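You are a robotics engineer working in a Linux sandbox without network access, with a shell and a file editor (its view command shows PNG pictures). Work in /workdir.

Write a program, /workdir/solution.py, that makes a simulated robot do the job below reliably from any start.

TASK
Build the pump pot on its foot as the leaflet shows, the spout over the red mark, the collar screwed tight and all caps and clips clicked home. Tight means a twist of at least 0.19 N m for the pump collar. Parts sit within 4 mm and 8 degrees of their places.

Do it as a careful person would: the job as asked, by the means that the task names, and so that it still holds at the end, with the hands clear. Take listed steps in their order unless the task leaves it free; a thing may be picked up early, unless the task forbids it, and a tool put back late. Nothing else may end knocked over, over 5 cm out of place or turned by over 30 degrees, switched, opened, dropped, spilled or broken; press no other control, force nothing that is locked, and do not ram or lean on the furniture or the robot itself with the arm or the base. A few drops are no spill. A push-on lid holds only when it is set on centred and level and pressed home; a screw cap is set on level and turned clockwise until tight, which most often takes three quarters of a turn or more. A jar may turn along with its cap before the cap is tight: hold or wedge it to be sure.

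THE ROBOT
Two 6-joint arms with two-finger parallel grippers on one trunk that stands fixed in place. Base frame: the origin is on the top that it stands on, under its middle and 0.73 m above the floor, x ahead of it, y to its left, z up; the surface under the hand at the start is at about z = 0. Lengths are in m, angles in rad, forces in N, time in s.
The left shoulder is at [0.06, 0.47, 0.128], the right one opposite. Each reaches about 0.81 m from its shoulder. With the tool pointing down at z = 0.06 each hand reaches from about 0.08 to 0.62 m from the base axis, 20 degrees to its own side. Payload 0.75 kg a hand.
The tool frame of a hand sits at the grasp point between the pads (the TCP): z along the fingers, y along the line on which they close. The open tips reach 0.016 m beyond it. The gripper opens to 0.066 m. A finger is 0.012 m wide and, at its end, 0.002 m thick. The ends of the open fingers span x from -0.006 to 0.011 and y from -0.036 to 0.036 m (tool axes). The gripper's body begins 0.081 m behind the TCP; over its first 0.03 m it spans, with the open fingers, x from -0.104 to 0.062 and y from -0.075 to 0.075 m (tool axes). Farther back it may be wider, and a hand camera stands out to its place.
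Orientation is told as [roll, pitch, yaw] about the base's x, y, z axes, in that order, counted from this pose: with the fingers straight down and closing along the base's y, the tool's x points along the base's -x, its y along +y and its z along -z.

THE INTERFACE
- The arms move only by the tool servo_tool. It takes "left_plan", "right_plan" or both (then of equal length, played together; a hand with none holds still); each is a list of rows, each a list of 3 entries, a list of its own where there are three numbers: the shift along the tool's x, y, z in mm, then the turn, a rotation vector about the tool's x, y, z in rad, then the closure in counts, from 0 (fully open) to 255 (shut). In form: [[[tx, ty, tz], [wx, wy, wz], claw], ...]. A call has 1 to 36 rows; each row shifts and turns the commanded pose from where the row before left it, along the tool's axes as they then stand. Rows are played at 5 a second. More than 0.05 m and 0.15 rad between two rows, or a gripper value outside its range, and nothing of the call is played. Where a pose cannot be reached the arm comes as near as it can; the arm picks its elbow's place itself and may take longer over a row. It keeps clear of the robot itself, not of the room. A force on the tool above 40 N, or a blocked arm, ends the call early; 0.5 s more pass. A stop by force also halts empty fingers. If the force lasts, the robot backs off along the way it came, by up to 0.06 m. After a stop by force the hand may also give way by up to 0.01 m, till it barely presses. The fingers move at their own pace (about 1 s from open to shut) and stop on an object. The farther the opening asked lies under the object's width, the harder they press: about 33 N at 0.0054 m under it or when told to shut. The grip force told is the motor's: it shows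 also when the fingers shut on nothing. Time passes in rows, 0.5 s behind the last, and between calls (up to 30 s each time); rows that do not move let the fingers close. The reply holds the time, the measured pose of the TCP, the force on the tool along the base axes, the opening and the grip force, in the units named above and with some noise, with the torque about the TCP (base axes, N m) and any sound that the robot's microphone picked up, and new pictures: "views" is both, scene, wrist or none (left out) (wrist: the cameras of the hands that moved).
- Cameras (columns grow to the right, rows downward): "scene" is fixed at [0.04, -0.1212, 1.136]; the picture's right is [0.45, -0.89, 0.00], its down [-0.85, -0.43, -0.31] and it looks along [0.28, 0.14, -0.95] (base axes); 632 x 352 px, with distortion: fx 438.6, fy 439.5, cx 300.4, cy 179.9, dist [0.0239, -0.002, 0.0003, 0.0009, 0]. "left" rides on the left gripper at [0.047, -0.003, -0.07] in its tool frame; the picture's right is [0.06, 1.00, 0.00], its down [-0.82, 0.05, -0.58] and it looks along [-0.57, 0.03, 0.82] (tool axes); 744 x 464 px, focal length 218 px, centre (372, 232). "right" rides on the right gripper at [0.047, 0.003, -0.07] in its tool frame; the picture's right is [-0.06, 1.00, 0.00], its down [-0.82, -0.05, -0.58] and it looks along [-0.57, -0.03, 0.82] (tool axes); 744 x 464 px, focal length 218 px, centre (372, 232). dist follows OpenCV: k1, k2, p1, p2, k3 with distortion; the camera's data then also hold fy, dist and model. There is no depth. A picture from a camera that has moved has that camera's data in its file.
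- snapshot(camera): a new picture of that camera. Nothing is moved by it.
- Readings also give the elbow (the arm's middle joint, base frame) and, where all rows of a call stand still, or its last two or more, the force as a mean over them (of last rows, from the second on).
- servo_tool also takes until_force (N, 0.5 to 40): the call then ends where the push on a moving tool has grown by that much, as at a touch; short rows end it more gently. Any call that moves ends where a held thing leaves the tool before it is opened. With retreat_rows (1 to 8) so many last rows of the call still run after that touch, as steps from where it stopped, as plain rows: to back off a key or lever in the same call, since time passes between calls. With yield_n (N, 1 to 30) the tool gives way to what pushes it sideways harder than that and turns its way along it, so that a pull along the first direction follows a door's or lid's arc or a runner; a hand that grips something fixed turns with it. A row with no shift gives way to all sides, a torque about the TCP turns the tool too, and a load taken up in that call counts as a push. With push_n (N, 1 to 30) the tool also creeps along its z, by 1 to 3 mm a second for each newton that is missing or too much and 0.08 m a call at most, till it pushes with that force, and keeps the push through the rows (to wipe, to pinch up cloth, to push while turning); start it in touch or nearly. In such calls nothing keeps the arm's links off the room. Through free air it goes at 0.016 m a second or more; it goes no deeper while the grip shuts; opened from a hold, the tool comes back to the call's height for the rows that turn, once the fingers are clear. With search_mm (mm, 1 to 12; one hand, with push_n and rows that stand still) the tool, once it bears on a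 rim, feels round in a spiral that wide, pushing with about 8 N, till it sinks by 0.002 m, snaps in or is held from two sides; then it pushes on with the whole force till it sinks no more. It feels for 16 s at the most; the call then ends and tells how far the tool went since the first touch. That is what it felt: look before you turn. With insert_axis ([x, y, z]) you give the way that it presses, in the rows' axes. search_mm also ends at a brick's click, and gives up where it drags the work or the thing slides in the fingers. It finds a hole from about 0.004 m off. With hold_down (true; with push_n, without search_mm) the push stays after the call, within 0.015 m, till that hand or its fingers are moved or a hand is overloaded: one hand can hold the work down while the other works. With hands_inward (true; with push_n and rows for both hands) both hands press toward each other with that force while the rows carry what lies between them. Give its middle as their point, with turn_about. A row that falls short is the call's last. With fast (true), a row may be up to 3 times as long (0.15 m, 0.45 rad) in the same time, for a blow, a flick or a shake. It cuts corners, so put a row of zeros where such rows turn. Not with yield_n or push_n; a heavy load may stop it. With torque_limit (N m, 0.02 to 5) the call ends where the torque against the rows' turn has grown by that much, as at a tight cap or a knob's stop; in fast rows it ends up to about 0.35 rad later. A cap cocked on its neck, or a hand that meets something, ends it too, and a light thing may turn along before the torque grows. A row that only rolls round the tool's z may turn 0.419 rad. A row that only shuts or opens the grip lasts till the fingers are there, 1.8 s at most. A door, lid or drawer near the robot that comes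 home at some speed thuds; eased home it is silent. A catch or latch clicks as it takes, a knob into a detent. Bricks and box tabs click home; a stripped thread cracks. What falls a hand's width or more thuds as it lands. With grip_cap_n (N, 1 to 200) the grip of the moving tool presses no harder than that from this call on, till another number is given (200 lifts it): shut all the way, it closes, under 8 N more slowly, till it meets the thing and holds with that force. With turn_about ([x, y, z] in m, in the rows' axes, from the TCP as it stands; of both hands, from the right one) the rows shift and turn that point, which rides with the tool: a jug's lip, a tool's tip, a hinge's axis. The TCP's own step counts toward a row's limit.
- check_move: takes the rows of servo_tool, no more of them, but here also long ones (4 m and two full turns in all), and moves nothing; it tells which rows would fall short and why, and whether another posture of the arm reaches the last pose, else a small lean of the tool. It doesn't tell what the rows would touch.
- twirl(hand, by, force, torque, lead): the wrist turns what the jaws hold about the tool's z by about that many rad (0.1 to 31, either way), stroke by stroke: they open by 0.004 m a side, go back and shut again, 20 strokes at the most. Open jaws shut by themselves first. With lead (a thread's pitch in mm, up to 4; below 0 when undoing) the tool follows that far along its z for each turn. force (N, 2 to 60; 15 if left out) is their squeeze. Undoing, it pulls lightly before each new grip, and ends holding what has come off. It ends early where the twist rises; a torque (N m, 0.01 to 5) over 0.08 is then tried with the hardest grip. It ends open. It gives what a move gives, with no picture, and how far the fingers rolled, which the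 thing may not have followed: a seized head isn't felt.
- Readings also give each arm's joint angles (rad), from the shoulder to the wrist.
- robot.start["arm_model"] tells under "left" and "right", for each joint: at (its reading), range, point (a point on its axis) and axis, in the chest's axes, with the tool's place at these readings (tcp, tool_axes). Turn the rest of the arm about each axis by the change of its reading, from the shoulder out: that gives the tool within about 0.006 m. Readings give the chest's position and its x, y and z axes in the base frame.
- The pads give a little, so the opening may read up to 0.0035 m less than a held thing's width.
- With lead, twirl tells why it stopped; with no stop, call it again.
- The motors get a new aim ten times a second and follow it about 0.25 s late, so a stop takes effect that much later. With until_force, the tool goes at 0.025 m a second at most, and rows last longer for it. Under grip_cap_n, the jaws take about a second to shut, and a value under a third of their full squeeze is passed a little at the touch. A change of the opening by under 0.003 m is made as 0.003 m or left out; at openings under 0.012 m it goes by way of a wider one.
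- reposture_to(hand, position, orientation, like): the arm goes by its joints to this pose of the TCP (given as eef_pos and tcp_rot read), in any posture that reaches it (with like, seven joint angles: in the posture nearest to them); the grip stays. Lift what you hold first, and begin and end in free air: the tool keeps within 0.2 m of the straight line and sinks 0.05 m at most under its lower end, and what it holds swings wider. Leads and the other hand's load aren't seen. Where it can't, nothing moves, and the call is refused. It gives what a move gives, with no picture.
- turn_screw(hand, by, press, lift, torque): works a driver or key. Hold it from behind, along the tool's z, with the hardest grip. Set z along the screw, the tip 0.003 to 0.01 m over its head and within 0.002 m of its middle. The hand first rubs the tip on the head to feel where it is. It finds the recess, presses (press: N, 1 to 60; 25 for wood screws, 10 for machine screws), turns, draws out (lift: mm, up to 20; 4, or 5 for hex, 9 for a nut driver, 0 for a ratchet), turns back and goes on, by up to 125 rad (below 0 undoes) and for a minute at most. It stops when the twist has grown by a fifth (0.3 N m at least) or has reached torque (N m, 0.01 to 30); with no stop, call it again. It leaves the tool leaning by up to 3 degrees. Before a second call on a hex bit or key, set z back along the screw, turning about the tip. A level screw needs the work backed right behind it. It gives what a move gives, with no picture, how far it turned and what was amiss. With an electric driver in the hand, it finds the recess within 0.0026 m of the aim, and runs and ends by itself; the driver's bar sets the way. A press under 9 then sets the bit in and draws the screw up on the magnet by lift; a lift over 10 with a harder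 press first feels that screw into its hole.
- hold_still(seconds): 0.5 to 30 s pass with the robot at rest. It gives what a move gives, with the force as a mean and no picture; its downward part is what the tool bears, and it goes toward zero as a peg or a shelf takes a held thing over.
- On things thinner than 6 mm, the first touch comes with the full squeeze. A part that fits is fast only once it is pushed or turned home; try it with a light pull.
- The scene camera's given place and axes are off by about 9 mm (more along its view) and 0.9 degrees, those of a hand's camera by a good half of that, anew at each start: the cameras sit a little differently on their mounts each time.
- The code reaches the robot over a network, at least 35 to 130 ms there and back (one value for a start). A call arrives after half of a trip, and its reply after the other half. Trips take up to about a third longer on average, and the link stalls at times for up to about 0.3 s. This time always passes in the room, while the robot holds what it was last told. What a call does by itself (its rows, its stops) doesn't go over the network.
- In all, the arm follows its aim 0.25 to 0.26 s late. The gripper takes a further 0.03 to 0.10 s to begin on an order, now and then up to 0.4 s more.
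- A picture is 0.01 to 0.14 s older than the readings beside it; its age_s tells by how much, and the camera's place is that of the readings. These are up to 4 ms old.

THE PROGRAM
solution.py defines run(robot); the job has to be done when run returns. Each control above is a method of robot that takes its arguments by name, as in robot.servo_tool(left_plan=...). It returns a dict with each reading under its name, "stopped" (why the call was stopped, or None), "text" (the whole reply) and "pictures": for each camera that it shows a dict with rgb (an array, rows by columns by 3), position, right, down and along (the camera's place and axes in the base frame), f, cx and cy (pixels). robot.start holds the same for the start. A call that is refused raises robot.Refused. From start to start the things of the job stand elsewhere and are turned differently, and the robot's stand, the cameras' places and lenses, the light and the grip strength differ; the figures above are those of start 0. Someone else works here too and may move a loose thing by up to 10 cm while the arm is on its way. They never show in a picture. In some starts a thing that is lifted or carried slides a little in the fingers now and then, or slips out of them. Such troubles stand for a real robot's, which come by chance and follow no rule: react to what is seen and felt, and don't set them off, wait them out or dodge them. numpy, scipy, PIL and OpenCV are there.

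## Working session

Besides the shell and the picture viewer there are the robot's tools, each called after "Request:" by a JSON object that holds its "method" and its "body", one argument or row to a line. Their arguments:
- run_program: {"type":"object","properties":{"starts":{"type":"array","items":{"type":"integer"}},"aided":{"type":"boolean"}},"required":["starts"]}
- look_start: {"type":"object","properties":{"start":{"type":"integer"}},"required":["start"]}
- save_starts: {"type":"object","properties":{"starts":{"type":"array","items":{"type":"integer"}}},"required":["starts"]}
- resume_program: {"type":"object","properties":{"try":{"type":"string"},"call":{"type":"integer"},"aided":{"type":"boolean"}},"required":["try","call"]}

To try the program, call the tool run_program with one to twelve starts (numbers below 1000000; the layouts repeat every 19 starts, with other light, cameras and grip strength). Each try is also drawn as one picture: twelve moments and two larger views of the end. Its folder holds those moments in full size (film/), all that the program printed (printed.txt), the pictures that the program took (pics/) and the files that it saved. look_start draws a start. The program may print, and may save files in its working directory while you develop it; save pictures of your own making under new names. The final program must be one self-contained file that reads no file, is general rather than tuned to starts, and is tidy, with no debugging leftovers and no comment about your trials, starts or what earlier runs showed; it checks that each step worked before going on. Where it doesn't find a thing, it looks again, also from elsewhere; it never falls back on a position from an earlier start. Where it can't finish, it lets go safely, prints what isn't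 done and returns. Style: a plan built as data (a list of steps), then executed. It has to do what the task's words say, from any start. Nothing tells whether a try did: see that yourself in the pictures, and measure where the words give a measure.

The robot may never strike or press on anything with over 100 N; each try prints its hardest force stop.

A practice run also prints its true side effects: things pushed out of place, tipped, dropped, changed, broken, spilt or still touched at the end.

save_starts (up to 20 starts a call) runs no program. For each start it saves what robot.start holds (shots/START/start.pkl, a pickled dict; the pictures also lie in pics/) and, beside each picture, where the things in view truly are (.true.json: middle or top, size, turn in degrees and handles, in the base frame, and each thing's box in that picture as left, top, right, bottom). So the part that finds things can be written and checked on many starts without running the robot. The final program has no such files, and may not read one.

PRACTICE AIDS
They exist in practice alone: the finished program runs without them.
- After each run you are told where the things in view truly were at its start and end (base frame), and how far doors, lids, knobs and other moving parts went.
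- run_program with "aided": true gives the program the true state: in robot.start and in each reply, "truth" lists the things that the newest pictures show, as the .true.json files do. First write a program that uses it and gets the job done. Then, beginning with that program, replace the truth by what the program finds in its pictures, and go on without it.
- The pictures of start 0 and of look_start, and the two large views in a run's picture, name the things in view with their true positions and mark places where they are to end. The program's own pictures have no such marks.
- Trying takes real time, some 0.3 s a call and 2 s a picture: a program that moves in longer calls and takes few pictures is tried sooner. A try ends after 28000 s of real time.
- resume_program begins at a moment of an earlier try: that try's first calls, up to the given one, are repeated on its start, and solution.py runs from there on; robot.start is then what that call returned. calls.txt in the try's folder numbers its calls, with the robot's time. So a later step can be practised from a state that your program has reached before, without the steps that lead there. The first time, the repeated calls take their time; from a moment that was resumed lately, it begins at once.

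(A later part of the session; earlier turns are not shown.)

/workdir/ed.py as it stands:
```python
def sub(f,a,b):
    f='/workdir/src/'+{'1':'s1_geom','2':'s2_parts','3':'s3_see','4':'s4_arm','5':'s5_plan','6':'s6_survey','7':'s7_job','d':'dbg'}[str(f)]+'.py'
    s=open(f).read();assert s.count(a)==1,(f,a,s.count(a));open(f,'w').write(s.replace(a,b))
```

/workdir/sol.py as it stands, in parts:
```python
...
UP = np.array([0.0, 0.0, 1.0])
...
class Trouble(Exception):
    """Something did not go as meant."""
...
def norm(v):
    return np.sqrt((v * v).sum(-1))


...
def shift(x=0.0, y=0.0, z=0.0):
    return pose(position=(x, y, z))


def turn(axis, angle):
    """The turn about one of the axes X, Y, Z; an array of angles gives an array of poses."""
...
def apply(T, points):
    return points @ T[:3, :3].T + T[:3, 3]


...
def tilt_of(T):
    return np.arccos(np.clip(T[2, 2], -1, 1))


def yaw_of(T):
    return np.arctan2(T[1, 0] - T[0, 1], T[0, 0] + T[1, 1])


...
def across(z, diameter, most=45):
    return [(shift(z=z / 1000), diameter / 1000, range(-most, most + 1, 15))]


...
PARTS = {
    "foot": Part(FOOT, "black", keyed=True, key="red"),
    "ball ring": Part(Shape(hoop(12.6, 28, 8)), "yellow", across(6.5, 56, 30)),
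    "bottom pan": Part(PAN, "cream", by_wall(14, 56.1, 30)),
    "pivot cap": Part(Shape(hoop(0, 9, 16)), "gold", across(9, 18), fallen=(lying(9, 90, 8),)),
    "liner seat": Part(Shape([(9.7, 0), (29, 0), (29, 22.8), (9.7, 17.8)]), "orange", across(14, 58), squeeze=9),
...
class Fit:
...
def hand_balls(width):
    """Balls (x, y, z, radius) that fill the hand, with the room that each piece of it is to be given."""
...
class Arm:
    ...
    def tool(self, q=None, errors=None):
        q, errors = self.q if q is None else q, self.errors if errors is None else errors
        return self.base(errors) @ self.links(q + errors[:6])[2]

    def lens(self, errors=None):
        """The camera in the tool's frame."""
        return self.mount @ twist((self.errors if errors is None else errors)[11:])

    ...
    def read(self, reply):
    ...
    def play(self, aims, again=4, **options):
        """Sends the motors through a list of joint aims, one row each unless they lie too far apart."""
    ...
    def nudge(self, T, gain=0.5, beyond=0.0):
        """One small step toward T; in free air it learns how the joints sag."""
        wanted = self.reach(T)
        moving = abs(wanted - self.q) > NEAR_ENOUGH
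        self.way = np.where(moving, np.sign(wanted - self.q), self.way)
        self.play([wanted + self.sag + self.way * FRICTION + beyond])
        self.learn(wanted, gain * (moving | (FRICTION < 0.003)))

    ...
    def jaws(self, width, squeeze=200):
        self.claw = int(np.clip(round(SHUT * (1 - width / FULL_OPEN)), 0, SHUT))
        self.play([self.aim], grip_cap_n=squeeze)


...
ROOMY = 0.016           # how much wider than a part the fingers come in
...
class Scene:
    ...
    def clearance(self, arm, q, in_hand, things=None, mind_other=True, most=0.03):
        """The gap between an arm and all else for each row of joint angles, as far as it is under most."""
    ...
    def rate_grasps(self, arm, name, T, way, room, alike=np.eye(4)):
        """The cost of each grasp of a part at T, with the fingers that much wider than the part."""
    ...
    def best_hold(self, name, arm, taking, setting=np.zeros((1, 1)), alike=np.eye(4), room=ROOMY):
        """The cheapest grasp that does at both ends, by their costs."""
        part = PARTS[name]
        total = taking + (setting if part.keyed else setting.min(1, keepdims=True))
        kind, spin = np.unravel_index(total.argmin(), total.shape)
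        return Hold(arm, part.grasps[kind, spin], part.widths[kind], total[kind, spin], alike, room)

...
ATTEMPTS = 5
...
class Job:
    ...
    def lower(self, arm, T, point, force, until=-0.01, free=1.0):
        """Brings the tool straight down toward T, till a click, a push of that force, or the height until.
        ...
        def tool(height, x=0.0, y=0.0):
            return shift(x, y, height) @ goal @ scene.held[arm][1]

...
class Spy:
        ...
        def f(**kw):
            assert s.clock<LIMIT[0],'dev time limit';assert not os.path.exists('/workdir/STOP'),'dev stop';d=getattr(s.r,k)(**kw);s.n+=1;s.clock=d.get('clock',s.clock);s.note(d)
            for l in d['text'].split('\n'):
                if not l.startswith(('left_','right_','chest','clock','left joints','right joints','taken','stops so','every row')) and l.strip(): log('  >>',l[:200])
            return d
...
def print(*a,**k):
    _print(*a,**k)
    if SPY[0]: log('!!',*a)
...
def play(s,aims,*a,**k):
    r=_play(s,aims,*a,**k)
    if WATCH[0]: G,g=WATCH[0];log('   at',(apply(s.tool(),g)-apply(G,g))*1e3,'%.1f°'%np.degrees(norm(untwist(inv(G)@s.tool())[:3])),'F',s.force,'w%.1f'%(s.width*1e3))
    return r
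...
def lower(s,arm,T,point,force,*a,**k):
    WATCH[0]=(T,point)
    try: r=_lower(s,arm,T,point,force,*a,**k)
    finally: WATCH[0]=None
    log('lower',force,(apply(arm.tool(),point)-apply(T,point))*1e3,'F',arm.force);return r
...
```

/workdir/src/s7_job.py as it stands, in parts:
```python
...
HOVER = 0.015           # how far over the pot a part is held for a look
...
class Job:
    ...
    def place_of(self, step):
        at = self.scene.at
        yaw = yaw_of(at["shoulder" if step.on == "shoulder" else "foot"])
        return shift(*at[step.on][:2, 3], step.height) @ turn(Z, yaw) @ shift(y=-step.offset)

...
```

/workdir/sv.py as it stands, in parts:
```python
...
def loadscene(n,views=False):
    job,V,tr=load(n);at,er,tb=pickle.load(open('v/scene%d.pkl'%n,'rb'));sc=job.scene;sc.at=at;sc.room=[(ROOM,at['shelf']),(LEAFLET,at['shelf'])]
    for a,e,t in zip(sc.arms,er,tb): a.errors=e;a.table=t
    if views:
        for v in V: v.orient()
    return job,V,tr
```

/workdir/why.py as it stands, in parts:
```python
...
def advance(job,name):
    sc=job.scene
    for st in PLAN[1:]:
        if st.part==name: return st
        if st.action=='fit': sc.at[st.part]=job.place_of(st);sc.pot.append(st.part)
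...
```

```bash
cd /workdir && cat src/dbg.py kin.py why.py sv.py ed.py mk lg
```

```text
# ======== development harness
import pickle, os, time, sys, traceback
np.set_printoptions(precision=1,suppress=True,linewidth=200)
NAMES={'turntable foot':'foot','wide glass liner':'glass liner','pump bellows':'bellows','pump spring':'spring','pot shoulder':'shoulder','pouring spout':'spout','pump collar':'collar','carrying handle':'handle','handle rest':'handle holder','tube stand':'riser stand'}
class Spy:
    def __init__(s,r,n=0): LOGF[0]=open('log.txt','w');s.r=r;s.start=r.start;s.Refused=r.Refused;s.n=n;s.clock=r.start.get('clock',0);s.truth={};s.seen=set();s.note(r.start)
    def note(s,d):
        if d.get('truth'): s.seen=set()
        for t in d.get('truth') or []:
            o=s.truth.get(NAMES.get(t['name'],t['name']))
            if o and SPY[0] and norm(np.array(o['centre'])-t['centre'])>.012 and max(o['centre'][2],t['centre'][2])<.08 and abs(o['centre'][2]-t['centre'][2])<.003: log('MOVED',t['name'],o['centre'],t['centre'])
            s.truth[NAMES.get(t['name'],t['name'])]=t;s.seen.add(NAMES.get(t['name'],t['name']))
    def __getattr__(s,k):
        def f(**kw):
            assert s.clock<LIMIT[0],'dev time limit';assert not os.path.exists('/workdir/STOP'),'dev stop';d=getattr(s.r,k)(**kw);s.n+=1;s.clock=d.get('clock',s.clock);s.note(d)
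            for l in d['text'].split('\n'):
                if not l.startswith(('left_','right_','chest','clock','left joints','right joints','taken','stops so','every row')) and l.strip(): log('  >>',l[:200])
            return d
        return f
LIMIT=[2600];SPY=[None];LOGF=[None]
def log(*a): _print('[%d %.0f]'%(SPY[0].n,SPY[0].clock) if SPY[0] else '',*a,flush=True,file=LOGF[0] or sys.stdout)
_print=print
def print(*a,**k):
    _print(*a,**k)
    if SPY[0]: log('!!',*a)
def dmm(T): x=untwist(T);return '%s° %smm'%(np.degrees(x[:3]),x[3:]*1e3)
def nameof(shape): return next((n for n,p in PARTS.items() if p.shape is shape),'?')
def overlay(v,shape,Ts,others=(),n=300,half=None):
    P=apply(Ts[-1],shape.middle);a=P-v.T[:3,3];D=norm(a);a=a/D;r=unit(np.cross(v.T[:3,1],a));d=np.cross(a,r);half=half or min(shape.radius*1.25+.008,D*1.3)
    uu,vv=np.meshgrid(*[np.linspace(-half,half,n)]*2);m=v.project(P+uu[...,None]*r+vv[...,None]*d).astype('f')
    im=np.ascontiguousarray((255*(cv2.remap(v.rgb,m[...,0],m[...,1],cv2.INTER_CUBIC)[...,::-1]/255.)**.65).astype('uint8'))
    for T,c in zip(Ts[::-1],((0,255,0),(255,0,255))):
        Xp=v.outline(shape,T,others,max(3,half/D*v.f/14))[0]-v.T[:3,3]
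        for w in (np.c_[Xp@r,Xp@d]/(Xp@a)[:,None]*D/half+1)/2*(n-1): cv2.circle(im,tuple((np.clip(w,-99,999)*16).astype(int).tolist()),13,c,-1,cv2.LINE_AA,4)
    return im
def vsave(v):
    if not hasattr(v,'tag'):
        v.tag='%04d'%SPY[0].n+'_%d'%FITS[0];cv2.imwrite('fits/v%s.png'%v.tag,v.rgb)
    return dict(tag=v.tag,f=v.f,centre=v.centre,side=v.arm.side,q=v.q,width=v.width,balls=v.balls,errors=v.arm.errors,mount=v.arm.mount,table=v.arm.table)
_match=match;FITS=[0];QUIET=[0]
def match(shape,colour,T,views,spread,frame=None,others=()):
    r=_match(shape,colour,T,views,spread,frame,others)
    if QUIET[0] or not SPY[0]: return r
    n=nameof(shape);t=SPY[0].truth.get(n) if n in SPY[0].seen else None;FITS[0]+=1;tag='%04d_%03d_%s'%(SPY[0].n,FITS[0],n.replace(' ',''))
    F=pose(position=apply(T,shape.middle)) if frame is None else frame;who=[f.name for f in traceback.extract_stack() if f.name in('approach','take','sight','check_home','put_down','align','ease_down')][-1:]
    log('fit',*who,n,'hand' if frame is not None else '','m%.2f c%.2f n%d'%(r.match,r.colour,r.count),'moved',dmm(inv(F)@r.T@inv(T)@F),'mid',apply(r.T,shape.middle)*1e3,'tilt %.1f'%np.degrees(tilt_of(r.T)),*(['true',np.array(t['centre'])*1e3,t['tilt'],t['yaw']] if t else []))
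    os.makedirs('fits',exist_ok=True)
    for k,v in enumerate(views[-1:]):
        im=overlay(v,shape,[r.T],others);cv2.putText(im,tag+' %.2f'%r.quality,(2,12),0,.42,(0,0,255));cv2.imwrite('fits/%s.jpg'%tag,im)
    pickle.dump((n,T,[vsave(v) for v in views],spread,frame,[(nameof(s),a) for s,a in others],r.T,t),open('fits/%s.pkl'%tag,'wb'))
    return r
def hush(cls,name):
    f=getattr(cls,name)
    def g(*a,**k):
        QUIET[0]+=1
        try: return f(*a,**k)
        finally: QUIET[0]-=1
    setattr(cls,name,g)
hush(Eyes,'survey');hush(Eyes,'review');hush(Eyes,'find_again')
def trace(cls,name,show=lambda *a,**k:''):
    f=getattr(cls,name)
    def g(*a,**k):
        r=f(*a,**k)
        if SPY[0]: log(name,show(r,*a,**k))
        return r
    setattr(cls,name,g)
trace(Scene,'next_move',lambda r,s,n,*a,**k:'%s %s w%.0f cost %.1f pitch %.0f stop %s'%(n,r[0].arm.side,r[0].width*1e3,r[0].cost,np.degrees(np.pi-tilt_of(r[0].grasp)),None if r[1] is None else r[1][:2,3]*1e3))
trace(Eyes,'find',lambda r,s,n,*a,**k:'%s m%.2f c%.2f %s tilt %.0f %s'%(n,r.match,r.colour,apply(r.T,PARTS[n].shape.middle)*1e3,np.degrees(tilt_of(r.T)),SPY[0].truth.get(n,{}).get('centre','')))
trace(Eyes,'review',lambda r,s,*a:s.scene.doubts or '')
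trace(Arm,'jaws',lambda r,s,*a,**k:'%s %.1f'%(s.side,s.width*1e3))
trace(Arm,'settle',lambda r,s,T,point=PAD,*a,**k:str((apply(s.tool(),point)-apply(T,point))*1e3)+' %.1f°'%np.degrees(norm(untwist(inv(T)@s.tool())[:3])))
_play=Arm.play;WATCH=[None]
def play(s,aims,*a,**k):
    r=_play(s,aims,*a,**k)
    if WATCH[0]: G,g=WATCH[0];log('   at',(apply(s.tool(),g)-apply(G,g))*1e3,'%.1f°'%np.degrees(norm(untwist(inv(G)@s.tool())[:3])),'F',s.force,'w%.1f'%(s.width*1e3))
    return r
Arm.play=play
_lower=Job.lower
def lower(s,arm,T,point,force,*a,**k):
    WATCH[0]=(T,point)
    try: r=_lower(s,arm,T,point,force,*a,**k)
    finally: WATCH[0]=None
    log('lower',force,(apply(arm.tool(),point)-apply(T,point))*1e3,'F',arm.force);return r
Job.lower=lower
def save(job,tag):
    sc=job.scene;S=dict(n=SPY[0].n,at=sc.at,pot=sc.pot,doubts=sc.doubts,held={a.side:v for a,v in sc.held.items()},arms=[{k:v for k,v in a.__dict__.items() if k!='robot'} for a in sc.arms])
    pickle.dump(S,open('ck_%s.pkl'%tag,'wb'));log('== checkpoint',tag,*(['TRUE',*[np.array(SPY[0].truth[n]['centre'])*1e3 for n in sc.pot[-1:] if n in SPY[0].truth]]))
def restore(robot,path):
    S=pickle.load(open(path,'rb'));SPY[0]=Spy(robot,S['n']);job=Job.__new__(Job);arms=[]
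    for d in S['arms']: a=Arm.__new__(Arm);a.__dict__.update(d);a.robot=SPY[0];arms.append(a)
    sc=job.scene=Scene(arms);job.eyes=Eyes(sc);job.failures=0;sc.at,sc.pot,sc.doubts=S['at'],S['pot'],S['doubts'];sc.room=[(ROOM,sc.at['shelf']),(LEAFLET,sc.at['shelf'])]
    sc.held={a:S['held'][a.side] for a in arms if a.side in S['held']};return job
def devrun(robot,ck=None,first=0,last=99):
    if ck: job=restore(robot,ck)
    else: SPY[0]=Spy(robot);job=Job(SPY[0])
    try:
        for k,step in list(enumerate(PLAN))[first:last+1]:
            log('=====',k,step.action,step.part)
            if not job.carry_out(step): print('GAVE UP',k,step.action,step.part);break
            save(job,k)
        else: print('BUILT')
        job.finish()
    except Exception: log(traceback.format_exc());raise
from sv import *
import sol,types
ST=dict(t=0,gap=9,turned=0)
def play(s,aims,**k):
    sc=JOB[0].scene;qs=np.array([a-s.sag-s.way*FRICTION if a is not s.aim else s.q for a in aims])
    ST['t']+=.65+.2*len(aims)
    if len(aims)>8 and ST.get('go'): ST['gap']=min(ST['gap'],sc.clearance(s,qs,sc.load(s)).min())
    if not ST.get('hold'): s.q=qs[-1]
    s.aim=aims[-1];s.width=max(FULL_OPEN*(1-s.claw/255),ST.get('w',{}).get(s,0));return {}
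Arm.play=play;Arm.give=lambda *a:0*a[0].q
_jaws=Arm.jaws
def jaws(s,w):
    if ST.get('screw') and w==0: ST['turned']+=1;s.torque=np.array([0,0,0.]);w=.058
    ST['w']={};_jaws(s,w if w>0 else .012);ST['t']+=1
Arm.jaws=jaws
_nudge=Arm.nudge
def nudge(s,T,*a):
    _nudge(s,T,*a)
    if ST.get('screw'): s.torque=-s.tool()[:3,2]*(ST['turned']>10)*.7
Arm.nudge=nudge
_go=Scene.go
def go(s,arm,q):
    ST['go']=1
    try: _go(s,arm,q)
    finally: ST['go']=0
Scene.go=go
Eyes.look=lambda s,arm:types.SimpleNamespace(arm=arm,T=arm.tool()@arm.lens())
def locate(s,name,views,spread):
    T=s.scene.at[name]
    if ST.get('align') and name=='shoulder': ST['align']=0;T=T@turn(Z,.1)
    return Fit(T,1,500,1)
Eyes.locate=locate;Eyes.measure_hold=lambda s,v:1.
def lower(s,arm,goal,force,until,entry):
    arm.nudge(goal@s.scene.held[arm][1]);arm.clicked=True;ST['t']+=8;return 0
Job.lower=lower
_take=Job.take
def take(s,name,hold):
    _take(s,name,hold);hold.arm.width=hold.width;ST['w']={hold.arm:hold.width};ST['mv'].append('%s%s %.1f p%.0f'%('' if name==ST['name'] else name+' ',hold.arm.side[0],hold.cost,np.degrees(np.pi-tilt_of(hold.grasp))))
Job.take=take
sol.log=lambda *a:None
JOB=[0]
for n in map(int,sys.argv[1:]):
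    job,V,tr=loadscene(n);JOB[0]=job;ST.update(t=0,turned=0);del V
    for k,step in list(enumerate(PLAN))[1:]:
        ST.update(gap=9,mv=[],name=step.part,screw=step.action=='screw',align=step.action=='align');t0=time.time()
        ok=job.carry_out(step)
        print(n,k,'%-12s'%step.part,'OK ' if ok else 'FAIL','f%d'%job.failures,ST['mv'],'gap %.0f'%(ST['gap']*1e3),'t%.0f'%ST['t'],'cpu %.1f'%(time.time()-t0),flush=True)
        if not ok:
            job.scene.held={};job.scene.at[step.part]=job.place_of(step);job.scene.pot.append(step.part)
            for a in job.scene.arms: a.q=a.home.copy()
from sv import *
def advance(job,name):
    sc=job.scene
    for st in PLAN[1:]:
        if st.part==name: return st
        if st.action=='fit': sc.at[st.part]=job.place_of(st);sc.pot.append(st.part)
def why(sc,name,T,rise,room):
    part=PARTS[name]
    for arm in sc.arms:
        G=(T@part.grasps).reshape(-1,4,4);W=np.repeat(part.widths,part.spins);P=np.repeat(part.slants,part.spins)
        st=np.array([G,G@shift(z=-BACK_OFF),shift(z=rise)@G]);q=arm.joints(st);ok=~np.isnan(q).any(-1);res=[]
        for k in np.nonzero(ok.all(0))[0]:
            m,r=arm.balls(q[:,k],hand_balls(opening_for(W[k],room)));d={'table':(m[:,4:,2]-r[4:]).min()}
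            for n,(sh,A) in list(zip(['baseL','baseR','mast','room','leaf'],sc.fixtures()))+[(n,(PARTS[n].shape,T if n==name else A)) for n,A in sc.at.items()]:
                if norm(apply(A,sh.middle)-T[:3,3])<sh.radius+.4: d[n]=(sh.distance(apply(inv(A),m[:,4:].reshape(-1,3))).reshape(3,-1)-r[4:]).min()
            b=min(d,key=d.get);res.append((round(d[b]*1e3,1),b,int(np.degrees(P[k]))))
        print('   ',arm.side,'ik',ok.sum(1),ok.all(0).sum(),sorted(res)[::-1][:5])
if __name__=='__main__':
  ims=[]
  for a in sys.argv[1:]:
    n,name=a.split(':');job,V,tr=loadscene(int(n),True);sc=job.scene;T=sc.at[name];sh=PARTS[name].shape
    ims.append(overlay(best_views(V,sh,T)[0],sh,[T],n=380,half=.2))
    st=advance(job,name);print(n,name,apply(T,sh.middle)*1e3,'z',T[:3,2].round(2).tolist(),'yaw',np.degrees(yaw_of(T)).round(),'shelf',sc.at['shelf'][:2,3]*1e3,'foot',sc.at['foot'][:2,3]*1e3,np.degrees(yaw_of(sc.at['foot'])).round())
    why(sc,name,T,PARTS[name].rise,ROOMY)
    for al in PARTS[name].alike: why(sc,name,T@al,PARTS[name].rise,ROOMY)
    print('  goal');why(sc,name,shift(z=st.let_go)@job.place_of(st),max(st.lift,st.entry)-st.let_go+HOVER,.008)
  sheet(ims,4)
from sol import *
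import glob
class R0:
    def __init__(s,n): s.start=pickle.load(open('shots/%d/start.pkl'%n,'rb'))
def load(n,skip=2):
    S=pickle.load(open(glob.glob('runs/02[78]_start%d/survey.pkl'%n)[0],'rb'));job=Job(R0(n));V=[]
    for d in S['V'][skip:]:
        arm=job.scene.arms[d['side']=='right'];o=job.scene.other(arm);arm.q=d['q'];arm.width=d['width'];o.q=o.home if arm.side=='right' or True else o.q
        balls=[np.column_stack(one.balls(one.q, hand_balls(one.width))) for one in (arm, o)]
        V.append(View(dict(rgb=d['rgb'],f=d['f'],cx=d['centre'][0]+.5,cy=d['centre'][1]+.5),arm,np.vstack([balls[0][:4],balls[1]])))
    for a in job.scene.arms: a.q=a.home.copy();a.aim=a.q.copy()
    return job,V,S['truth']
def sheet(ims,c,f='v/a.png'):
    ims=list(ims)
    while len(ims)%c: ims.append(np.zeros_like(ims[0]))
    cv2.imwrite(f,np.vstack([np.hstack(ims[i:i+c]) for i in range(0,len(ims),c)]))
def loadscene(n,views=False):
    job,V,tr=load(n);at,er,tb=pickle.load(open('v/scene%d.pkl'%n,'rb'));sc=job.scene;sc.at=at;sc.room=[(ROOM,at['shelf']),(LEAFLET,at['shelf'])]
    for a,e,t in zip(sc.arms,er,tb): a.errors=e;a.table=t
    if views:
        for v in V: v.orient()
    return job,V,tr
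def sub(f,a,b):
    f='/workdir/src/'+{'1':'s1_geom','2':'s2_parts','3':'s3_see','4':'s4_arm','5':'s5_plan','6':'s6_survey','7':'s7_job','d':'dbg'}[str(f)]+'.py'
    s=open(f).read();assert s.count(a)==1,(f,a,s.count(a));open(f,'w').write(s.replace(a,b))
#!/bin/bash
# ./mk main.py : development build
cd /workdir; cat src/s[0-9]*.py src/dbg.py $1 > solution.py; python -c "import ast;ast.parse(open('solution.py').read())"
#!/bin/bash
# ./lg RUN [from-pattern] : short log
f=$(ls -d runs/$1*|head -1)/log.txt
grep -v "   at \|] settle\|] jaws" $f | cut -c1-175 | sed -n "/${2:-.}/,\$p"
```

```bash
cd /workdir && export OMP_NUM_THREADS=1 && python - <<'E'
s=open('kin.py').read()
s=s.replace("def play(s,aims,**k):","def play(s,aims,*a_,**k):")
s=s.replace("def jaws(s,w):","def jaws(s,w,*a):")
s=s.replace("Eyes.look=lambda s,arm:types.SimpleNamespace(arm=arm,T=arm.tool()@arm.lens())","Eyes.look=lambda s,arm:types.SimpleNamespace(arm=arm,T=arm.tool()@arm.lens(),tool=arm.tool(),q=arm.q)\nEyes.review=lambda *a:None")
s=s.replace("return Fit(T,1,500,1)","return Fit(T,1,500,0,1)")
s=s.replace("""def lower(s,arm,goal,force,until,entry):
    arm.nudge(goal@s.scene.held[arm][1]);""","""def lower(s,arm,T,*a):
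    arm.nudge(T);""")
open('kin.py','w').write(s)
E
cat src/s[0-9]*.py src/dbg.py > sol.py; (timeout 500 python kin.py 0 1 > o1.txt 2>&1 & timeout 500 python kin.py 5 8 > o2.txt 2>&1; wait); cat o1.txt o2.txt
```

```text
0 1 ball ring    OK  f0 ['l 1.4 p0'] gap 8 t40 cpu 0.3
0 2 bottom pan   OK  f0 ['l 1.2 p0'] gap 16 t78 cpu 0.6
0 3 pivot cap    OK  f0 ['l 1.2 p0'] gap 15 t113 cpu 0.4
0 4 liner seat   OK  f0 ['l 1.4 p0'] gap 15 t147 cpu 0.5
0 5 glass liner  OK  f0 ['l 1.3 p15'] gap 20 t185 cpu 0.4
0 6 steel jacket OK  f0 ['l 1.7 p38', 'l 1.7 p15'] gap 11 t270 cpu 6.9
0 7 trim band    OK  f0 ['l 1.3 p0'] gap 16 t311 cpu 0.4
0 8 neck seal    OK  f0 ['l 2.0 p15'] gap 15 t348 cpu 0.4
0 9 shoulder     OK  f0 ['r 1.9 p30'] gap 15 t395 cpu 0.6
0 10 riser tube   OK  f0 ['r 2.7 p45'] gap 11 t441 cpu 0.7
0 11 spout        OK  f0 ['l 3.2 p38', 'l 1.4 p0'] gap 2 t531 cpu 1.4
0 12 bellows      OK  f0 ['r 2.1 p30'] gap 16 t576 cpu 0.6
0 13 spring       OK  f0 ['r 1.7 p30'] gap 23 t622 cpu 0.3
0 14 push plate   OK  f0 ['l 1.6 p30'] gap 15 t665 cpu 0.6
0 15 collar       OK  f0 ['r 2.2 p30'] gap 18 t716 cpu 0.3
0 16 collar       OK  f0 [] gap 21 t911 cpu 1.4
0 17 press cap    OK  f0 ['r 2.2 p30'] gap 10 t956 cpu 0.4
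0 18 handle       OK  f0 ['l 1.8 p30'] gap 26 t1003 cpu 0.2
0 19 handle       OK  f0 [] gap 20 t1068 cpu 4.1
1 1 ball ring    OK  f0 ['l 1.4 p0'] gap 8 t36 cpu 0.4
1 2 bottom pan   OK  f0 ['l 1.2 p0'] gap 16 t74 cpu 0.5
1 3 pivot cap    OK  f0 ['l 1.2 p0'] gap 15 t114 cpu 0.5
1 4 liner seat   OK  f0 ['l 1.4 p0'] gap 15 t151 cpu 0.4
1 5 glass liner  OK  f0 ['l 1.3 p15'] gap 20 t185 cpu 0.3
1 6 steel jacket OK  f0 ['l 2.9 p15'] gap 14 t240 cpu 0.8
1 7 trim band    OK  f0 ['l 1.2 p0'] gap 16 t283 cpu 0.3
1 8 neck seal    OK  f0 ['l 2.0 p15'] gap 15 t319 cpu 0.4
1 9 shoulder     OK  f0 ['r 2.4 p45'] gap 15 t366 cpu 0.7
1 10 riser tube   OK  f0 ['r 3.0 p60'] gap 15 t413 cpu 0.9
1 11 spout        OK  f0 ['r 3.2 p38', 'l 1.5 p0'] gap 2 t506 cpu 2.0
1 12 bellows      OK  f0 ['r 2.7 p30'] gap 12 t553 cpu 0.5
1 13 spring       OK  f0 ['r 2.2 p30'] gap 22 t595 cpu 0.5
1 14 push plate   OK  f0 ['r 2.2 p45'] gap 15 t639 cpu 0.6
1 15 collar       OK  f0 ['l 1.9 p15'] gap 15 t686 cpu 0.5
1 16 collar       OK  f0 [] gap 12 t883 cpu 1.0
1 17 press cap    OK  f0 ['r 2.9 p45'] gap 15 t928 cpu 0.3
1 18 handle       OK  f0 ['l 1.7 p30'] gap 27 t972 cpu 0.2
1 19 handle       OK  f0 [] gap 21 t1034 cpu 4.1
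5 1 ball ring    OK  f0 ['l 1.5 p0'] gap 8 t36 cpu 0.3
5 2 bottom pan   OK  f0 ['l 1.2 p0'] gap 16 t74 cpu 0.5
5 3 pivot cap    OK  f0 ['r 1.4 p15'] gap 16 t114 cpu 0.4
5 4 liner seat   OK  f0 ['l 1.5 p0'] gap 15 t155 cpu 0.7
5 5 glass liner  OK  f0 ['l 1.3 p15'] gap 20 t192 cpu 0.4
5 6 steel jacket OK  f0 ['l 3.7 p30'] gap 20 t249 cpu 0.7
5 7 trim band    OK  f0 ['l 1.3 p0'] gap 16 t294 cpu 0.3
5 8 neck seal    OK  f0 ['l 2.0 p15'] gap 14 t332 cpu 0.4
5 9 shoulder     OK  f0 ['r 2.0 p30'] gap 27 t381 cpu 0.7
5 10 riser tube   OK  f0 ['l 2.5 p45'] gap 19 t435 cpu 0.9
fit spout: no hand can take the spout
fit spout: no hand can take the spout
fit spout: no hand can take the spout
fit spout: no hand can take the spout
fit spout: no hand can take the spout
5 11 spout        FAIL f4 [] gap 9000 t435 cpu 36.2
5 12 bellows      OK  f0 ['r 2.2 p30'] gap 16 t481 cpu 0.3
5 13 spring       OK  f0 ['r 1.8 p30'] gap 23 t527 cpu 0.3
5 14 push plate   OK  f0 ['l 1.6 p30'] gap 14 t574 cpu 1.1
5 15 collar       OK  f0 ['r 2.3 p30'] gap 13 t622 cpu 0.3
5 16 collar       OK  f0 [] gap 12 t824 cpu 1.1
5 17 press cap    OK  f0 ['r 2.3 p30'] gap 11 t871 cpu 0.6
5 18 handle       OK  f0 ['l 2.1 p37'] gap 25 t916 cpu 0.2
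5 19 handle       OK  f0 [] gap 24 t975 cpu 4.4
8 1 ball ring    OK  f0 ['l 1.9 p15'] gap 8 t37 cpu 0.4
8 2 bottom pan   OK  f0 ['l 1.3 p0'] gap 16 t74 cpu 0.6
8 3 pivot cap    OK  f0 ['r 1.4 p15'] gap 16 t114 cpu 0.5
8 4 liner seat   OK  f0 ['l 1.6 p15'] gap 15 t154 cpu 0.5
8 5 glass liner  OK  f0 ['l 1.6 p30'] gap 20 t190 cpu 0.3
8 6 steel jacket OK  f0 ['l 4.2 p30'] gap 29 t239 cpu 0.6
8 7 trim band    OK  f0 ['l 1.5 p15'] gap 9 t284 cpu 0.3
8 8 neck seal    OK  f0 ['r 2.1 p15'] gap 15 t326 cpu 0.4
8 9 shoulder     OK  f0 ['r 1.8 p30'] gap 12 t370 cpu 0.4
8 10 riser tube   OK  f0 ['r 4.6 p90', 'r 2.4 p45'] gap 6 t469 cpu 7.2
8 11 spout        OK  f0 ['r 1.6 p90', 'l 3.9 p38', 'r 1.4 p15'] gap 2 t607 cpu 4.9
8 12 bellows      OK  f0 ['r 2.0 p30'] gap 16 t645 cpu 0.7
8 13 spring       OK  f0 ['r 1.7 p30'] gap 21 t688 cpu 0.4
8 14 push plate   OK  f0 ['r 1.7 p30'] gap 15 t728 cpu 0.7
8 15 collar       OK  f0 ['r 2.2 p30'] gap 22 t775 cpu 0.5
8 16 collar       OK  f0 [] gap 30 t976 cpu 0.7
8 17 press cap    OK  f0 ['r 2.2 p30'] gap 15 t1022 cpu 0.3
8 18 handle       OK  f0 ['r 2.7 p37', 'l 3.3 p60'] gap 13 t1121 cpu 3.5
8 19 handle       OK  f0 [] gap 9 t1187 cpu 3.4
```

```bash
cd /workdir && export OMP_NUM_THREADS=1 && python why.py 5:spout 8:handle 12:handle 2:spring; grep -i spout v/all.txt | head -20
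```

```text
5 spout [ 553.4 -209.4    5.7] z [0.28, 0.96, 0.01] yaw -106.0 shelf [524.5  58.3] foot [315.2  24.9] -92.0
    left ik [0 0 0] 0 []
    right ik [8 8 8] 8 [(np.float64(-0.2), 'table', -45), (np.float64(-2.0), 'table', 45), (np.float64(-2.8), 'shelf', 29), (np.float64(-9.6), 'shelf', -29), (np.float64(-14.7), 'shelf', 14)]
  goal
    left ik [46 38 42] 38 [(np.float64(4.1), 'spout', 45), (np.float64(4.1), 'spout', 29), (np.float64(4.1), 'spout', 14), (np.float64(4.1), 'spout', 0), (np.float64(4.1), 'spout', 0)]
    right ik [40 35 36] 35 [(np.float64(4.1), 'spout', 45), (np.float64(4.1), 'spout', 29), (np.float64(4.1), 'spout', 14), (np.float64(4.1), 'spout', -14), (np.float64(4.1), 'spout', -29)]
8 handle [506.1   9.4  71.6] z [0.0, 0.0, 1.0] yaw -100.0 shelf [535.1 -36.9] foot [356.5 -20.6] -1.0
    left ik [3 3 3] 3 [(np.float64(-21.6), 'leaf', -45), (np.float64(-27.0), 'leaf', -52), (np.float64(-33.5), 'leaf', -59)]
    right ik [5 5 4] 4 [(np.float64(3.4), 'leaf', -37), (np.float64(0.3), 'leaf', -45), (np.float64(-3.1), 'leaf', -52), (np.float64(-7.7), 'leaf', -59)]
    left ik [2 2 1] 1 [(np.float64(-50.6), 'leaf', -59)]
    right ik [4 4 3] 3 [(np.float64(-19.6), 'leaf', -45), (np.float64(-22.1), 'leaf', -52), (np.float64(-25.6), 'leaf', -59)]
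    left ik [5 5 5] 5 [(np.float64(8.1), 'handle', -29), (np.float64(4.7), 'leaf', -37), (np.float64(-2.0), 'leaf', -45), (np.float64(-8.3), 'leaf', -52), (np.float64(-15.8), 'leaf', -59)]
    right ik [5 5 5] 5 [(np.float64(8.1), 'handle', -29), (np.float64(6.0), 'shoulder', -37), (np.float64(3.9), 'shoulder', -45), (np.float64(0.5), 'shoulder', -52), (np.float64(-4.1), 'shoulder', -59)]
  goal
    left ik [3 2 2] 2 [(np.float64(4.1), 'handle', -52), (np.float64(4.1), 'handle', -59)]
    right ik [5 3 4] 3 [(np.float64(4.1), 'handle', -45), (np.float64(4.1), 'handle', -52), (np.float64(4.1), 'handle', -59)]
12 handle [501.7 133.7  71.4] z [0.0, 0.0, 1.0] yaw 89.0 shelf [523.9  59.9] foot [331.2  72.8] -174.0
    left ik [7 7 7] 7 [(np.float64(-4.4), 'leaf', -14), (np.float64(-6.8), 'leaf', -22), (np.float64(-10.4), 'leaf', -29), (np.float64(-14.1), 'leaf', -37), (np.float64(-18.9), 'leaf', -45)]
    right ik [0 1 0] 0 []
    left ik [8 7 7] 7 [(np.float64(8.1), 'handle', -14), (np.float64(8.1), 'handle', -22), (np.float64(8.1), 'handle', -29), (np.float64(6.5), 'leaf', -37), (np.float64(0.8), 'leaf', -45)]
    right ik [0 2 0] 0 []
    left ik [7 6 6] 6 [(np.float64(-29.1), 'leaf', -22), (np.float64(-32.1), 'leaf', -29), (np.float64(-35.1), 'leaf', -37), (np.float64(-39.0), 'leaf', -45), (np.float64(-42.8), 'leaf', -52)]
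    right ik [0 0 0] 0 []
  goal
    left ik [7 6 6] 6 [(np.float64(4.1), 'handle', -22), (np.float64(4.1), 'handle', -29), (np.float64(4.1), 'handle', -37), (np.float64(4.1), 'handle', -45), (np.float64(4.1), 'handle', -52)]
    right ik [1 1 0] 0 []
2 spring [ 475.1 -145.8   13.4] z [-0.0, -0.0, 1.0] yaw -0.0 shelf [481.    9.1] foot [256.   95.1] -14.0
    left ik [2 8 2] 2 [(np.float64(-27.5), 'shoulder', -45), (np.float64(-33.6), 'shoulder', 45)]
    right ik [124 110 123] 110 [(np.float64(1.5), 'shelf', 45), (np.float64(-1.3), 'shelf', -45), (np.float64(-4.1), 'riser stand', -45), (np.float64(-6.9), 'riser stand', 45), (np.float64(-6.9), 'riser stand', -45)]
    left ik [0 0 0] 0 []
    right ik [0 0 0] 0 []
  goal
    left ik [129 105 113] 104 [(np.float64(4.5), 'spring', 14), (np.float64(4.5), 'spring', 14), (np.float64(4.5), 'spring', 14), (np.float64(4.5), 'spring', 14), (np.float64(4.5), 'spring', 14)]
    right ik [25 25 21] 21 [(np.float64(3.7), 'shoulder', -29), (np.float64(3.7), 'shoulder', -29), (np.float64(3.7), 'shoulder', -29), (np.float64(3.7), 'shoulder', -29), (np.float64(2.8), 'shoulder', 29)]
pouring spout 19
```

View /workdir/v/a.png

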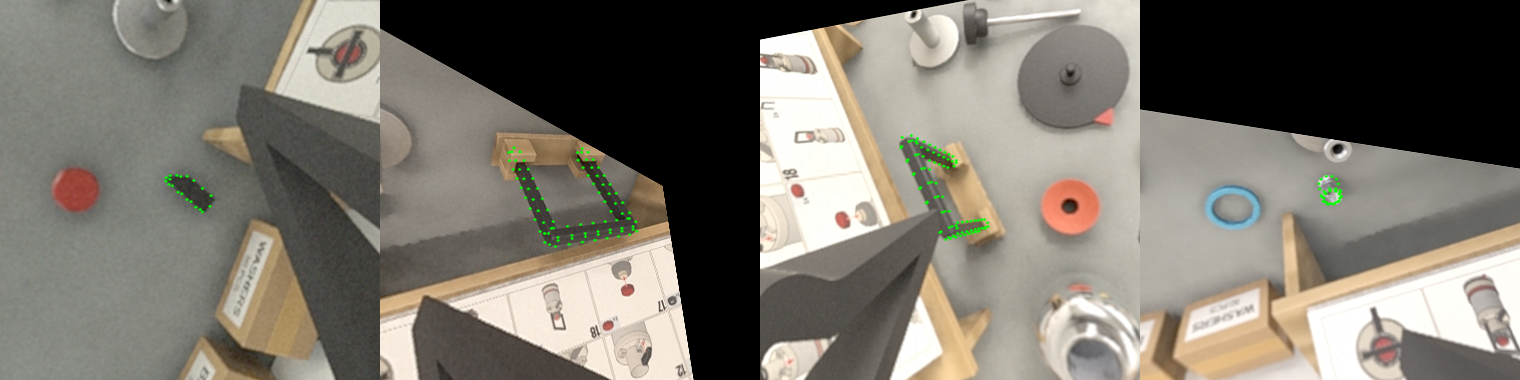

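```bash
cd /workdir && export OMP_NUM_THREADS=1 && python - <<'E'
from ed import sub
sub(2,"""@ turn(Z, half * np.pi / 2), 0.0185, range(-45, 46, 15))
                  for side""","""@ turn(Z, half * np.pi / 2) @ shift(z=0.002), 0.0185,
                   (-60, -52, -45, -38, -30, -15, 0, 15, 30, 38, 45, 52, 60)) for side""")
sub(2,"across(21, 21.4)","across(21, 21.4, 60)")
sub(5,"""        self.doubts = set()     # the things that may not be where they are thought to be
""","""        self.doubts = set()     # the things that may not be where they are thought to be
        self.slack = 0.0        # how much of the room that a hand is given round a grasp may be done without
""")
sub(5,"gap[live] = np.minimum(gap[live], slack + self.clearance(arm, station[live], hand_balls(width),\n                                                                         things, False, 0.012))",
"gap[live] = np.minimum(gap[live], self.clearance(arm, station[live], hand_balls(width), things, False,\n                                                                 0.012) + slack + self.slack)")
sub(5,"""        if not np.isfinite(cost):
            raise Trouble(f"no hand can take the {name}")""","""        if not np.isfinite(cost):
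            self.slack += 0.002
            raise Trouble(f"no hand can take the {name}")""")
sub(7,"""        for self.failures in range(ATTEMPTS):
""","""        self.scene.slack = 0.0
        for self.failures in range(ATTEMPTS):
""")
E
cat src/s[0-9]*.py src/dbg.py > sol.py; (timeout 550 python kin.py 2 3 4 5 6 7 9 10 > o1.txt 2>&1 & timeout 550 python kin.py 11 12 13 14 15 16 17 18 > o2.txt 2>&1; wait); cat o1.txt o2.txt | awk '/FAIL|f[1-4]|Error|fit / || /, / || /[ ][4-9]\.[0-9] p/'
```

```text
2 6 steel jacket OK  f0 ['l 2.5 p38', 'l 1.3 p0'] gap 13 t284 cpu 7.9
2 8 neck seal    OK  f0 ['r 1.4 p0', 'l 1.7 p0'] gap 7 t412 cpu 3.1
2 11 spout        OK  f0 ['r 3.4 p38', 'r 1.5 p15'] gap 2 t599 cpu 2.0
2 13 spring       OK  f0 ['r 3.4 p45', 'l 1.2 p15'] gap -0 t736 cpu 5.2
3 10 riser tube   OK  f0 ['r 4.2 p75', 'l 2.1 p45'] gap 13 t451 cpu 7.8
3 11 spout        OK  f0 ['r 3.0 p45', 'l 1.5 p0'] gap 2 t538 cpu 2.2
4 10 riser tube   OK  f0 ['r 3.9 p90', 'l 2.3 p45'] gap 16 t470 cpu 7.1
4 11 spout        OK  f0 ['l 1.2 p90', 'l 3.9 p38', 'l 1.3 p0'] gap 2 t603 cpu 6.2
5 11 spout        OK  f0 ['r 5.0 p90', 'l 3.0 p38', 'l 1.5 p15'] gap 1 t576 cpu 7.2
6 11 spout        OK  f0 ['r 3.0 p38', 'l 1.5 p0'] gap 2 t496 cpu 2.1
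7 8 neck seal    OK  f0 ['r 1.4 p0', 'l 1.7 p0'] gap 8 t373 cpu 4.1
7 11 spout        OK  f0 ['l 3.0 p38', 'l 1.3 p15'] gap 2 t546 cpu 1.7
7 13 spring       OK  f0 ['r 0.9 p15', 'l 1.1 p0'] gap 22 t670 cpu 5.3
7 15 collar       OK  f0 ['r 1.2 p0', 'l 1.3 p0'] gap 20 t793 cpu 4.3
7 17 press cap    OK  f0 ['r 1.6 p15', 'l 1.4 p0'] gap 15 t1079 cpu 4.9
9 10 riser tube   OK  f0 ['l 2.6 p60', 'l 2.6 p45'] gap 7 t456 cpu 8.3
9 11 spout        OK  f0 ['r 3.0 p38', 'l 1.3 p0'] gap 2 t554 cpu 2.1
9 15 collar       OK  f0 ['r 1.2 p0', 'l 1.4 p15'] gap 22 t771 cpu 4.2
10 1 ball ring    OK  f0 ['riser tube r 1.9 p30', 'r 1.6 p0'] gap 8 t74 cpu 5.2
10 11 spout        OK  f0 ['l 3.0 p38', 'r 1.7 p15'] gap 2 t551 cpu 1.9
11 6 steel jacket OK  f0 ['l 2.4 p47', 'r 2.0 p30'] gap 4 t287 cpu 8.6
11 11 spout        OK  f0 ['r 1.5 p90', 'r 3.3 p38', 'r 1.6 p15'] gap 2 t593 cpu 5.6
12 11 spout        OK  f0 ['l 1.1 p90', 'l 2.8 p38', 'l 1.2 p15'] gap 2 t542 cpu 5.6
12 18 handle       OK  f0 ['l 2.8 p15', 'l 2.9 p45'] gap 21 t1063 cpu 2.4
13 6 steel jacket OK  f0 ['l 3.5 p55', 'r 1.5 p15'] gap 13 t278 cpu 7.5
13 11 spout        OK  f0 ['r 2.3 p90', 'l 2.9 p38', 'r 1.4 p0'] gap 2 t590 cpu 6.1
14 6 steel jacket OK  f0 ['l 2.3 p47', 'l 1.6 p15'] gap 3 t264 cpu 7.4
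```

```bash
cd /workdir && export OMP_NUM_THREADS=1 && tail -n 2 o1.txt o2.txt; cat > t8.py <<'E'
from why import *
for n in range(19):
    job,V,tr=loadscene(n);sc=job.scene;st=advance(job,'handle');name='handle';part=PARTS[name]
    goal=job.place_of(st);way=goal[:3,1]*st.aside+UP*(st.entry+HOVER);out=[]
    for arm in sc.arms:
        s=sc.rate_grasps(arm,name,goal,way,.008)
        for k,al in enumerate((np.eye(4),)+part.alike):
            room = ROOMY + 2 * norm(apply(al, UP * part.shape.high[2])[:2])
            t=40*(room-ROOMY)+sc.rate_grasps(arm,name,sc.at[name],UP*part.rise,room,al)
            h=sc.best_hold(name,arm,t,s,al,room)
            if np.isfinite(h.cost): out.append('%s%d %.1f(%.1f) p%.0f'%(arm.side[0],k,h.cost,t.min(),np.degrees(np.pi-tilt_of(h.grasp))))
    print(n,out,'handle',sc.at[name][:2,3]*1e3,'%.0f'%np.degrees(yaw_of(sc.at[name])),'foot',goal[:2,3]*1e3,'%.0f'%np.degrees(yaw_of(goal)))
E
python t8.py
```

```text
==> o1.txt <==
10 18 handle       OK  f0 ['l 3.3 p45'] gap 24 t1017 cpu 0.2
10 19 handle       OK  f0 [] gap 8 t1087 cpu 5.1

==> o2.txt <==
14 8 neck seal    OK  f0 ['l 1.9 p0'] gap 15 t345 cpu 0.4
14 9 shoulder     OK  f0 ['r 2.4 p45'] gap 8 t395 cpu 0.7
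0 ['l0 1.8(0.6) p30', 'l1 2.8(1.7) p30', 'l2 2.8(1.5) p30', 'r0 3.2(1.9) p37', 'r1 3.3(2.1) p45'] handle [397.7  95.7] -105 foot [268.   22.6] -88
1 ['l0 1.7(0.7) p30', 'l1 3.1(2.0) p30', 'l2 2.7(1.6) p30'] handle [475.3 100. ] -76 foot [321.3  67.8] -81
2 ['l0 1.5(0.6) p22', 'l1 2.5(1.5) p22', 'l2 2.6(1.7) p22'] handle [401.7  57.5] 97 foot [256.   95.1] -14
3 ['l0 2.0(0.8) p37', 'l1 3.6(2.1) p45'] handle [495.1  54.5] 113 foot [347.6  60.4] -87
4 ['l0 3.2(0.8) p52', 'l1 4.3(1.7) p52'] handle [488.7  52.6] 107 foot [305.5  56.6] -171
5 ['l0 2.1(0.7) p37', 'l1 3.1(1.6) p37', 'l2 3.2(1.8) p37', 'r0 2.6(1.2) p45', 'r2 3.7(2.4) p52'] handle [434.8  69.1] 89 foot [315.2  24.9] -92
6 ['l1 3.6(2.4) p30', 'r1 4.1(2.4) p52'] handle [499.9  52. ] 78 foot [323.3  56.3] -91
7 ['l0 1.7(0.8) p22', 'l2 2.6(1.7) p22'] handle [459.8 185.5] 92 foot [336.7 196.9] 77
8 [] handle [506.    9.4] -100 foot [356.5 -20.6] -1
9 ['l0 1.7(0.6) p22', 'l1 3.1(2.1) p22', 'r0 3.2(1.3) p60', 'r2 4.2(2.1) p60'] handle [428.4  92.6] -92 foot [307.3 113.5] -93
10 ['l1 3.3(1.8) p45', 'r1 3.7(2.3) p52'] handle [491.2  67. ] 86 foot [322.    3.3] -89
11 ['l0 2.6(1.2) p45', 'l2 3.5(2.1) p45', 'r2 4.1(2.0) p45'] handle [486.  -37.1] -80 foot [350.8 -28.5] -77
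12 ['l1 5.4(2.3) p45'] handle [501.6 133.7] 89 foot [331.2  72.8] -174
13 ['l0 4.1(3.0) p45', 'l2 3.4(2.2) p45', 'r0 2.0(0.9) p37', 'r2 2.9(1.7) p30'] handle [475.  -34.5] -96 foot [251.3 -60.5] -68
14 ['l0 2.0(0.9) p30', 'l2 2.9(1.7) p30', 'r0 3.6(1.4) p60', 'r1 6.8(4.1) p52', 'r2 6.0(2.8) p52'] handle [472.6  96.3] -102 foot [329.6  66.6] -84
15 ['l0 2.2(1.1) p45', 'l1 3.5(2.4) p45', 'l2 3.1(2.0) p45', 'r0 2.2(1.2) p30', 'r2 2.8(1.9) p30'] handle [472. -53.] -75 foot [271.6 -47.8] 90
16 ['l0 2.9(0.7) p52', 'l1 3.9(1.7) p52', 'l2 4.0(1.6) p45'] handle [443.1  53.4] -76 foot [299.2  16.7] 170
17 ['l0 2.1(0.7) p37', 'l1 3.1(1.7) p37', 'l2 3.0(1.6) p37', 'r2 4.1(2.8) p45'] handle [458.   48.4] -69 foot [306.8 -57.5] 100
18 ['l0 3.3(1.4) p52', 'l2 3.9(2.1) p52', 'r0 1.9(0.9) p30', 'r2 2.8(1.7) p30'] handle [469.  -46.2] -91 foot [296.7 -37.9] -103
```

```bash
cd /workdir && export OMP_NUM_THREADS=1 && (timeout -s INT 200 python kin.py 14 2>&1 | tail -40 > o1.txt &  timeout -s INT 200 python kin.py 15 16 17 18 > o2.txt 2>&1; wait); cat o1.txt; cat o2.txt | awk '/FAIL|f[1-4]|Error|fit / || /, / || /[ ][4-9]\.[0-9] p/'; tail -n 1 o2.txt
```

```text
14 3 pivot cap    OK  f0 ['l 1.2 p0'] gap 15 t106 cpu 0.4
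14 4 liner seat   OK  f0 ['l 1.4 p0'] gap 15 t142 cpu 0.4
14 5 glass liner  OK  f0 ['l 1.3 p15'] gap 19 t176 cpu 0.3
14 6 steel jacket OK  f0 ['l 2.3 p47', 'l 1.6 p15'] gap 3 t264 cpu 7.1
14 7 trim band    OK  f0 ['l 1.2 p0'] gap 16 t306 cpu 0.3
14 8 neck seal    OK  f0 ['l 1.9 p0'] gap 15 t343 cpu 0.3
14 9 shoulder     OK  f0 ['r 2.4 p45'] gap 12 t393 cpu 0.7
fit riser tube: there is no place to put the riser tube down
Traceback (most recent call last):
  File "/workdir/kin.py", line 47, in <module>
    ok=job.carry_out(step)
  File "/workdir/sol.py", line 1830, in carry_out
    getattr(self, step.action)(step)
    ~~~~~~~~~~~~~~~~~~~~~~~~~~^^^^^^
  File "/workdir/sol.py", line 1730, in fit
    self.put_down(arm, [] if stop is None else [stop])
    ~~~~~~~~~~~~~^^^^^^^^^^^^^^^^^^^^^^^^^^^^^^^^^^^^^
  File "/workdir/sol.py", line 1576, in put_down
    scene.go(arm, arm.reach(shift(z=RISE) @ spot @ grasp))
    ~~~~~~~~^^^^^^^^^^^^^^^^^^^^^^^^^^^^^^^^^^^^^^^^^^^^^^
  File "/workdir/kin.py", line 24, in go
    try: _go(s,arm,q)
         ~~~^^^^^^^^^
  File "/workdir/sol.py", line 881, in go
    arm.travel(self.route(arm, q), 0.7 if arm in self.held else 1.0)
               ~~~~~~~~~~^^^^^^^^
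  File "/workdir/sol.py", line 864, in route
    if is_clear(via, other[-1]):
       ~~~~~~~~^^^^^^^^^^^^^^^^
  File "/workdir/sol.py", line 845, in is_clear
    return all((self.clearance(arm, path[k::3], in_hand) > needed[k::3]).all() for k in range(3))
  File "/workdir/sol.py", line 845, in <genexpr>
    return all((self.clearance(arm, path[k::3], in_hand) > needed[k::3]).all() for k in range(3))
                ~~~~~~~~~~~~~~^^^^^^^^^^^^^^^^^^^^^^^^^^
  File "/workdir/sol.py", line 822, in clearance
    near = np.maximum(shape.low - local, local - shape.high).max(-1) < radii + most
           ~~~~~~~~~~~~~~~~~~~~~~~~~~~~~~~~~~~~~~~~~~~~~~~~~~~~~^^^^
KeyboardInterrupt
15 10 riser tube   OK  f0 ['l 3.1 p75', 'l 2.1 p45'] gap 9 t467 cpu 4.9
15 11 spout        OK  f0 ['r 2.6 p90', 'l 3.0 p38', 'l 1.0 p0', 'r 1.5 p15'] gap 1 t658 cpu 7.0
16 6 steel jacket OK  f0 ['l 3.0 p38', 'l 1.9 p30'] gap 20 t272 cpu 6.7
16 11 spout        OK  f0 ['r 1.2 p90', 'r 3.7 p52', 'l 1.3 p15'] gap 2 t580 cpu 5.4
17 6 steel jacket OK  f0 ['l 4.4 p30'] gap 22 t245 cpu 0.8
17 11 spout        OK  f0 ['l 1.8 p90', 'l 2.7 p38', 'r 1.6 p15'] gap 2 t558 cpu 4.7
18 6 steel jacket OK  f0 ['l 2.9 p55', 'r 1.9 p15'] gap 14 t287 cpu 7.2
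18 11 spout        OK  f0 ['r 3.4 p38', 'r 1.6 p15'] gap 2 t566 cpu 1.6
18 19 handle       OK  f0 [] gap 22 t1097 cpu 3.4
```

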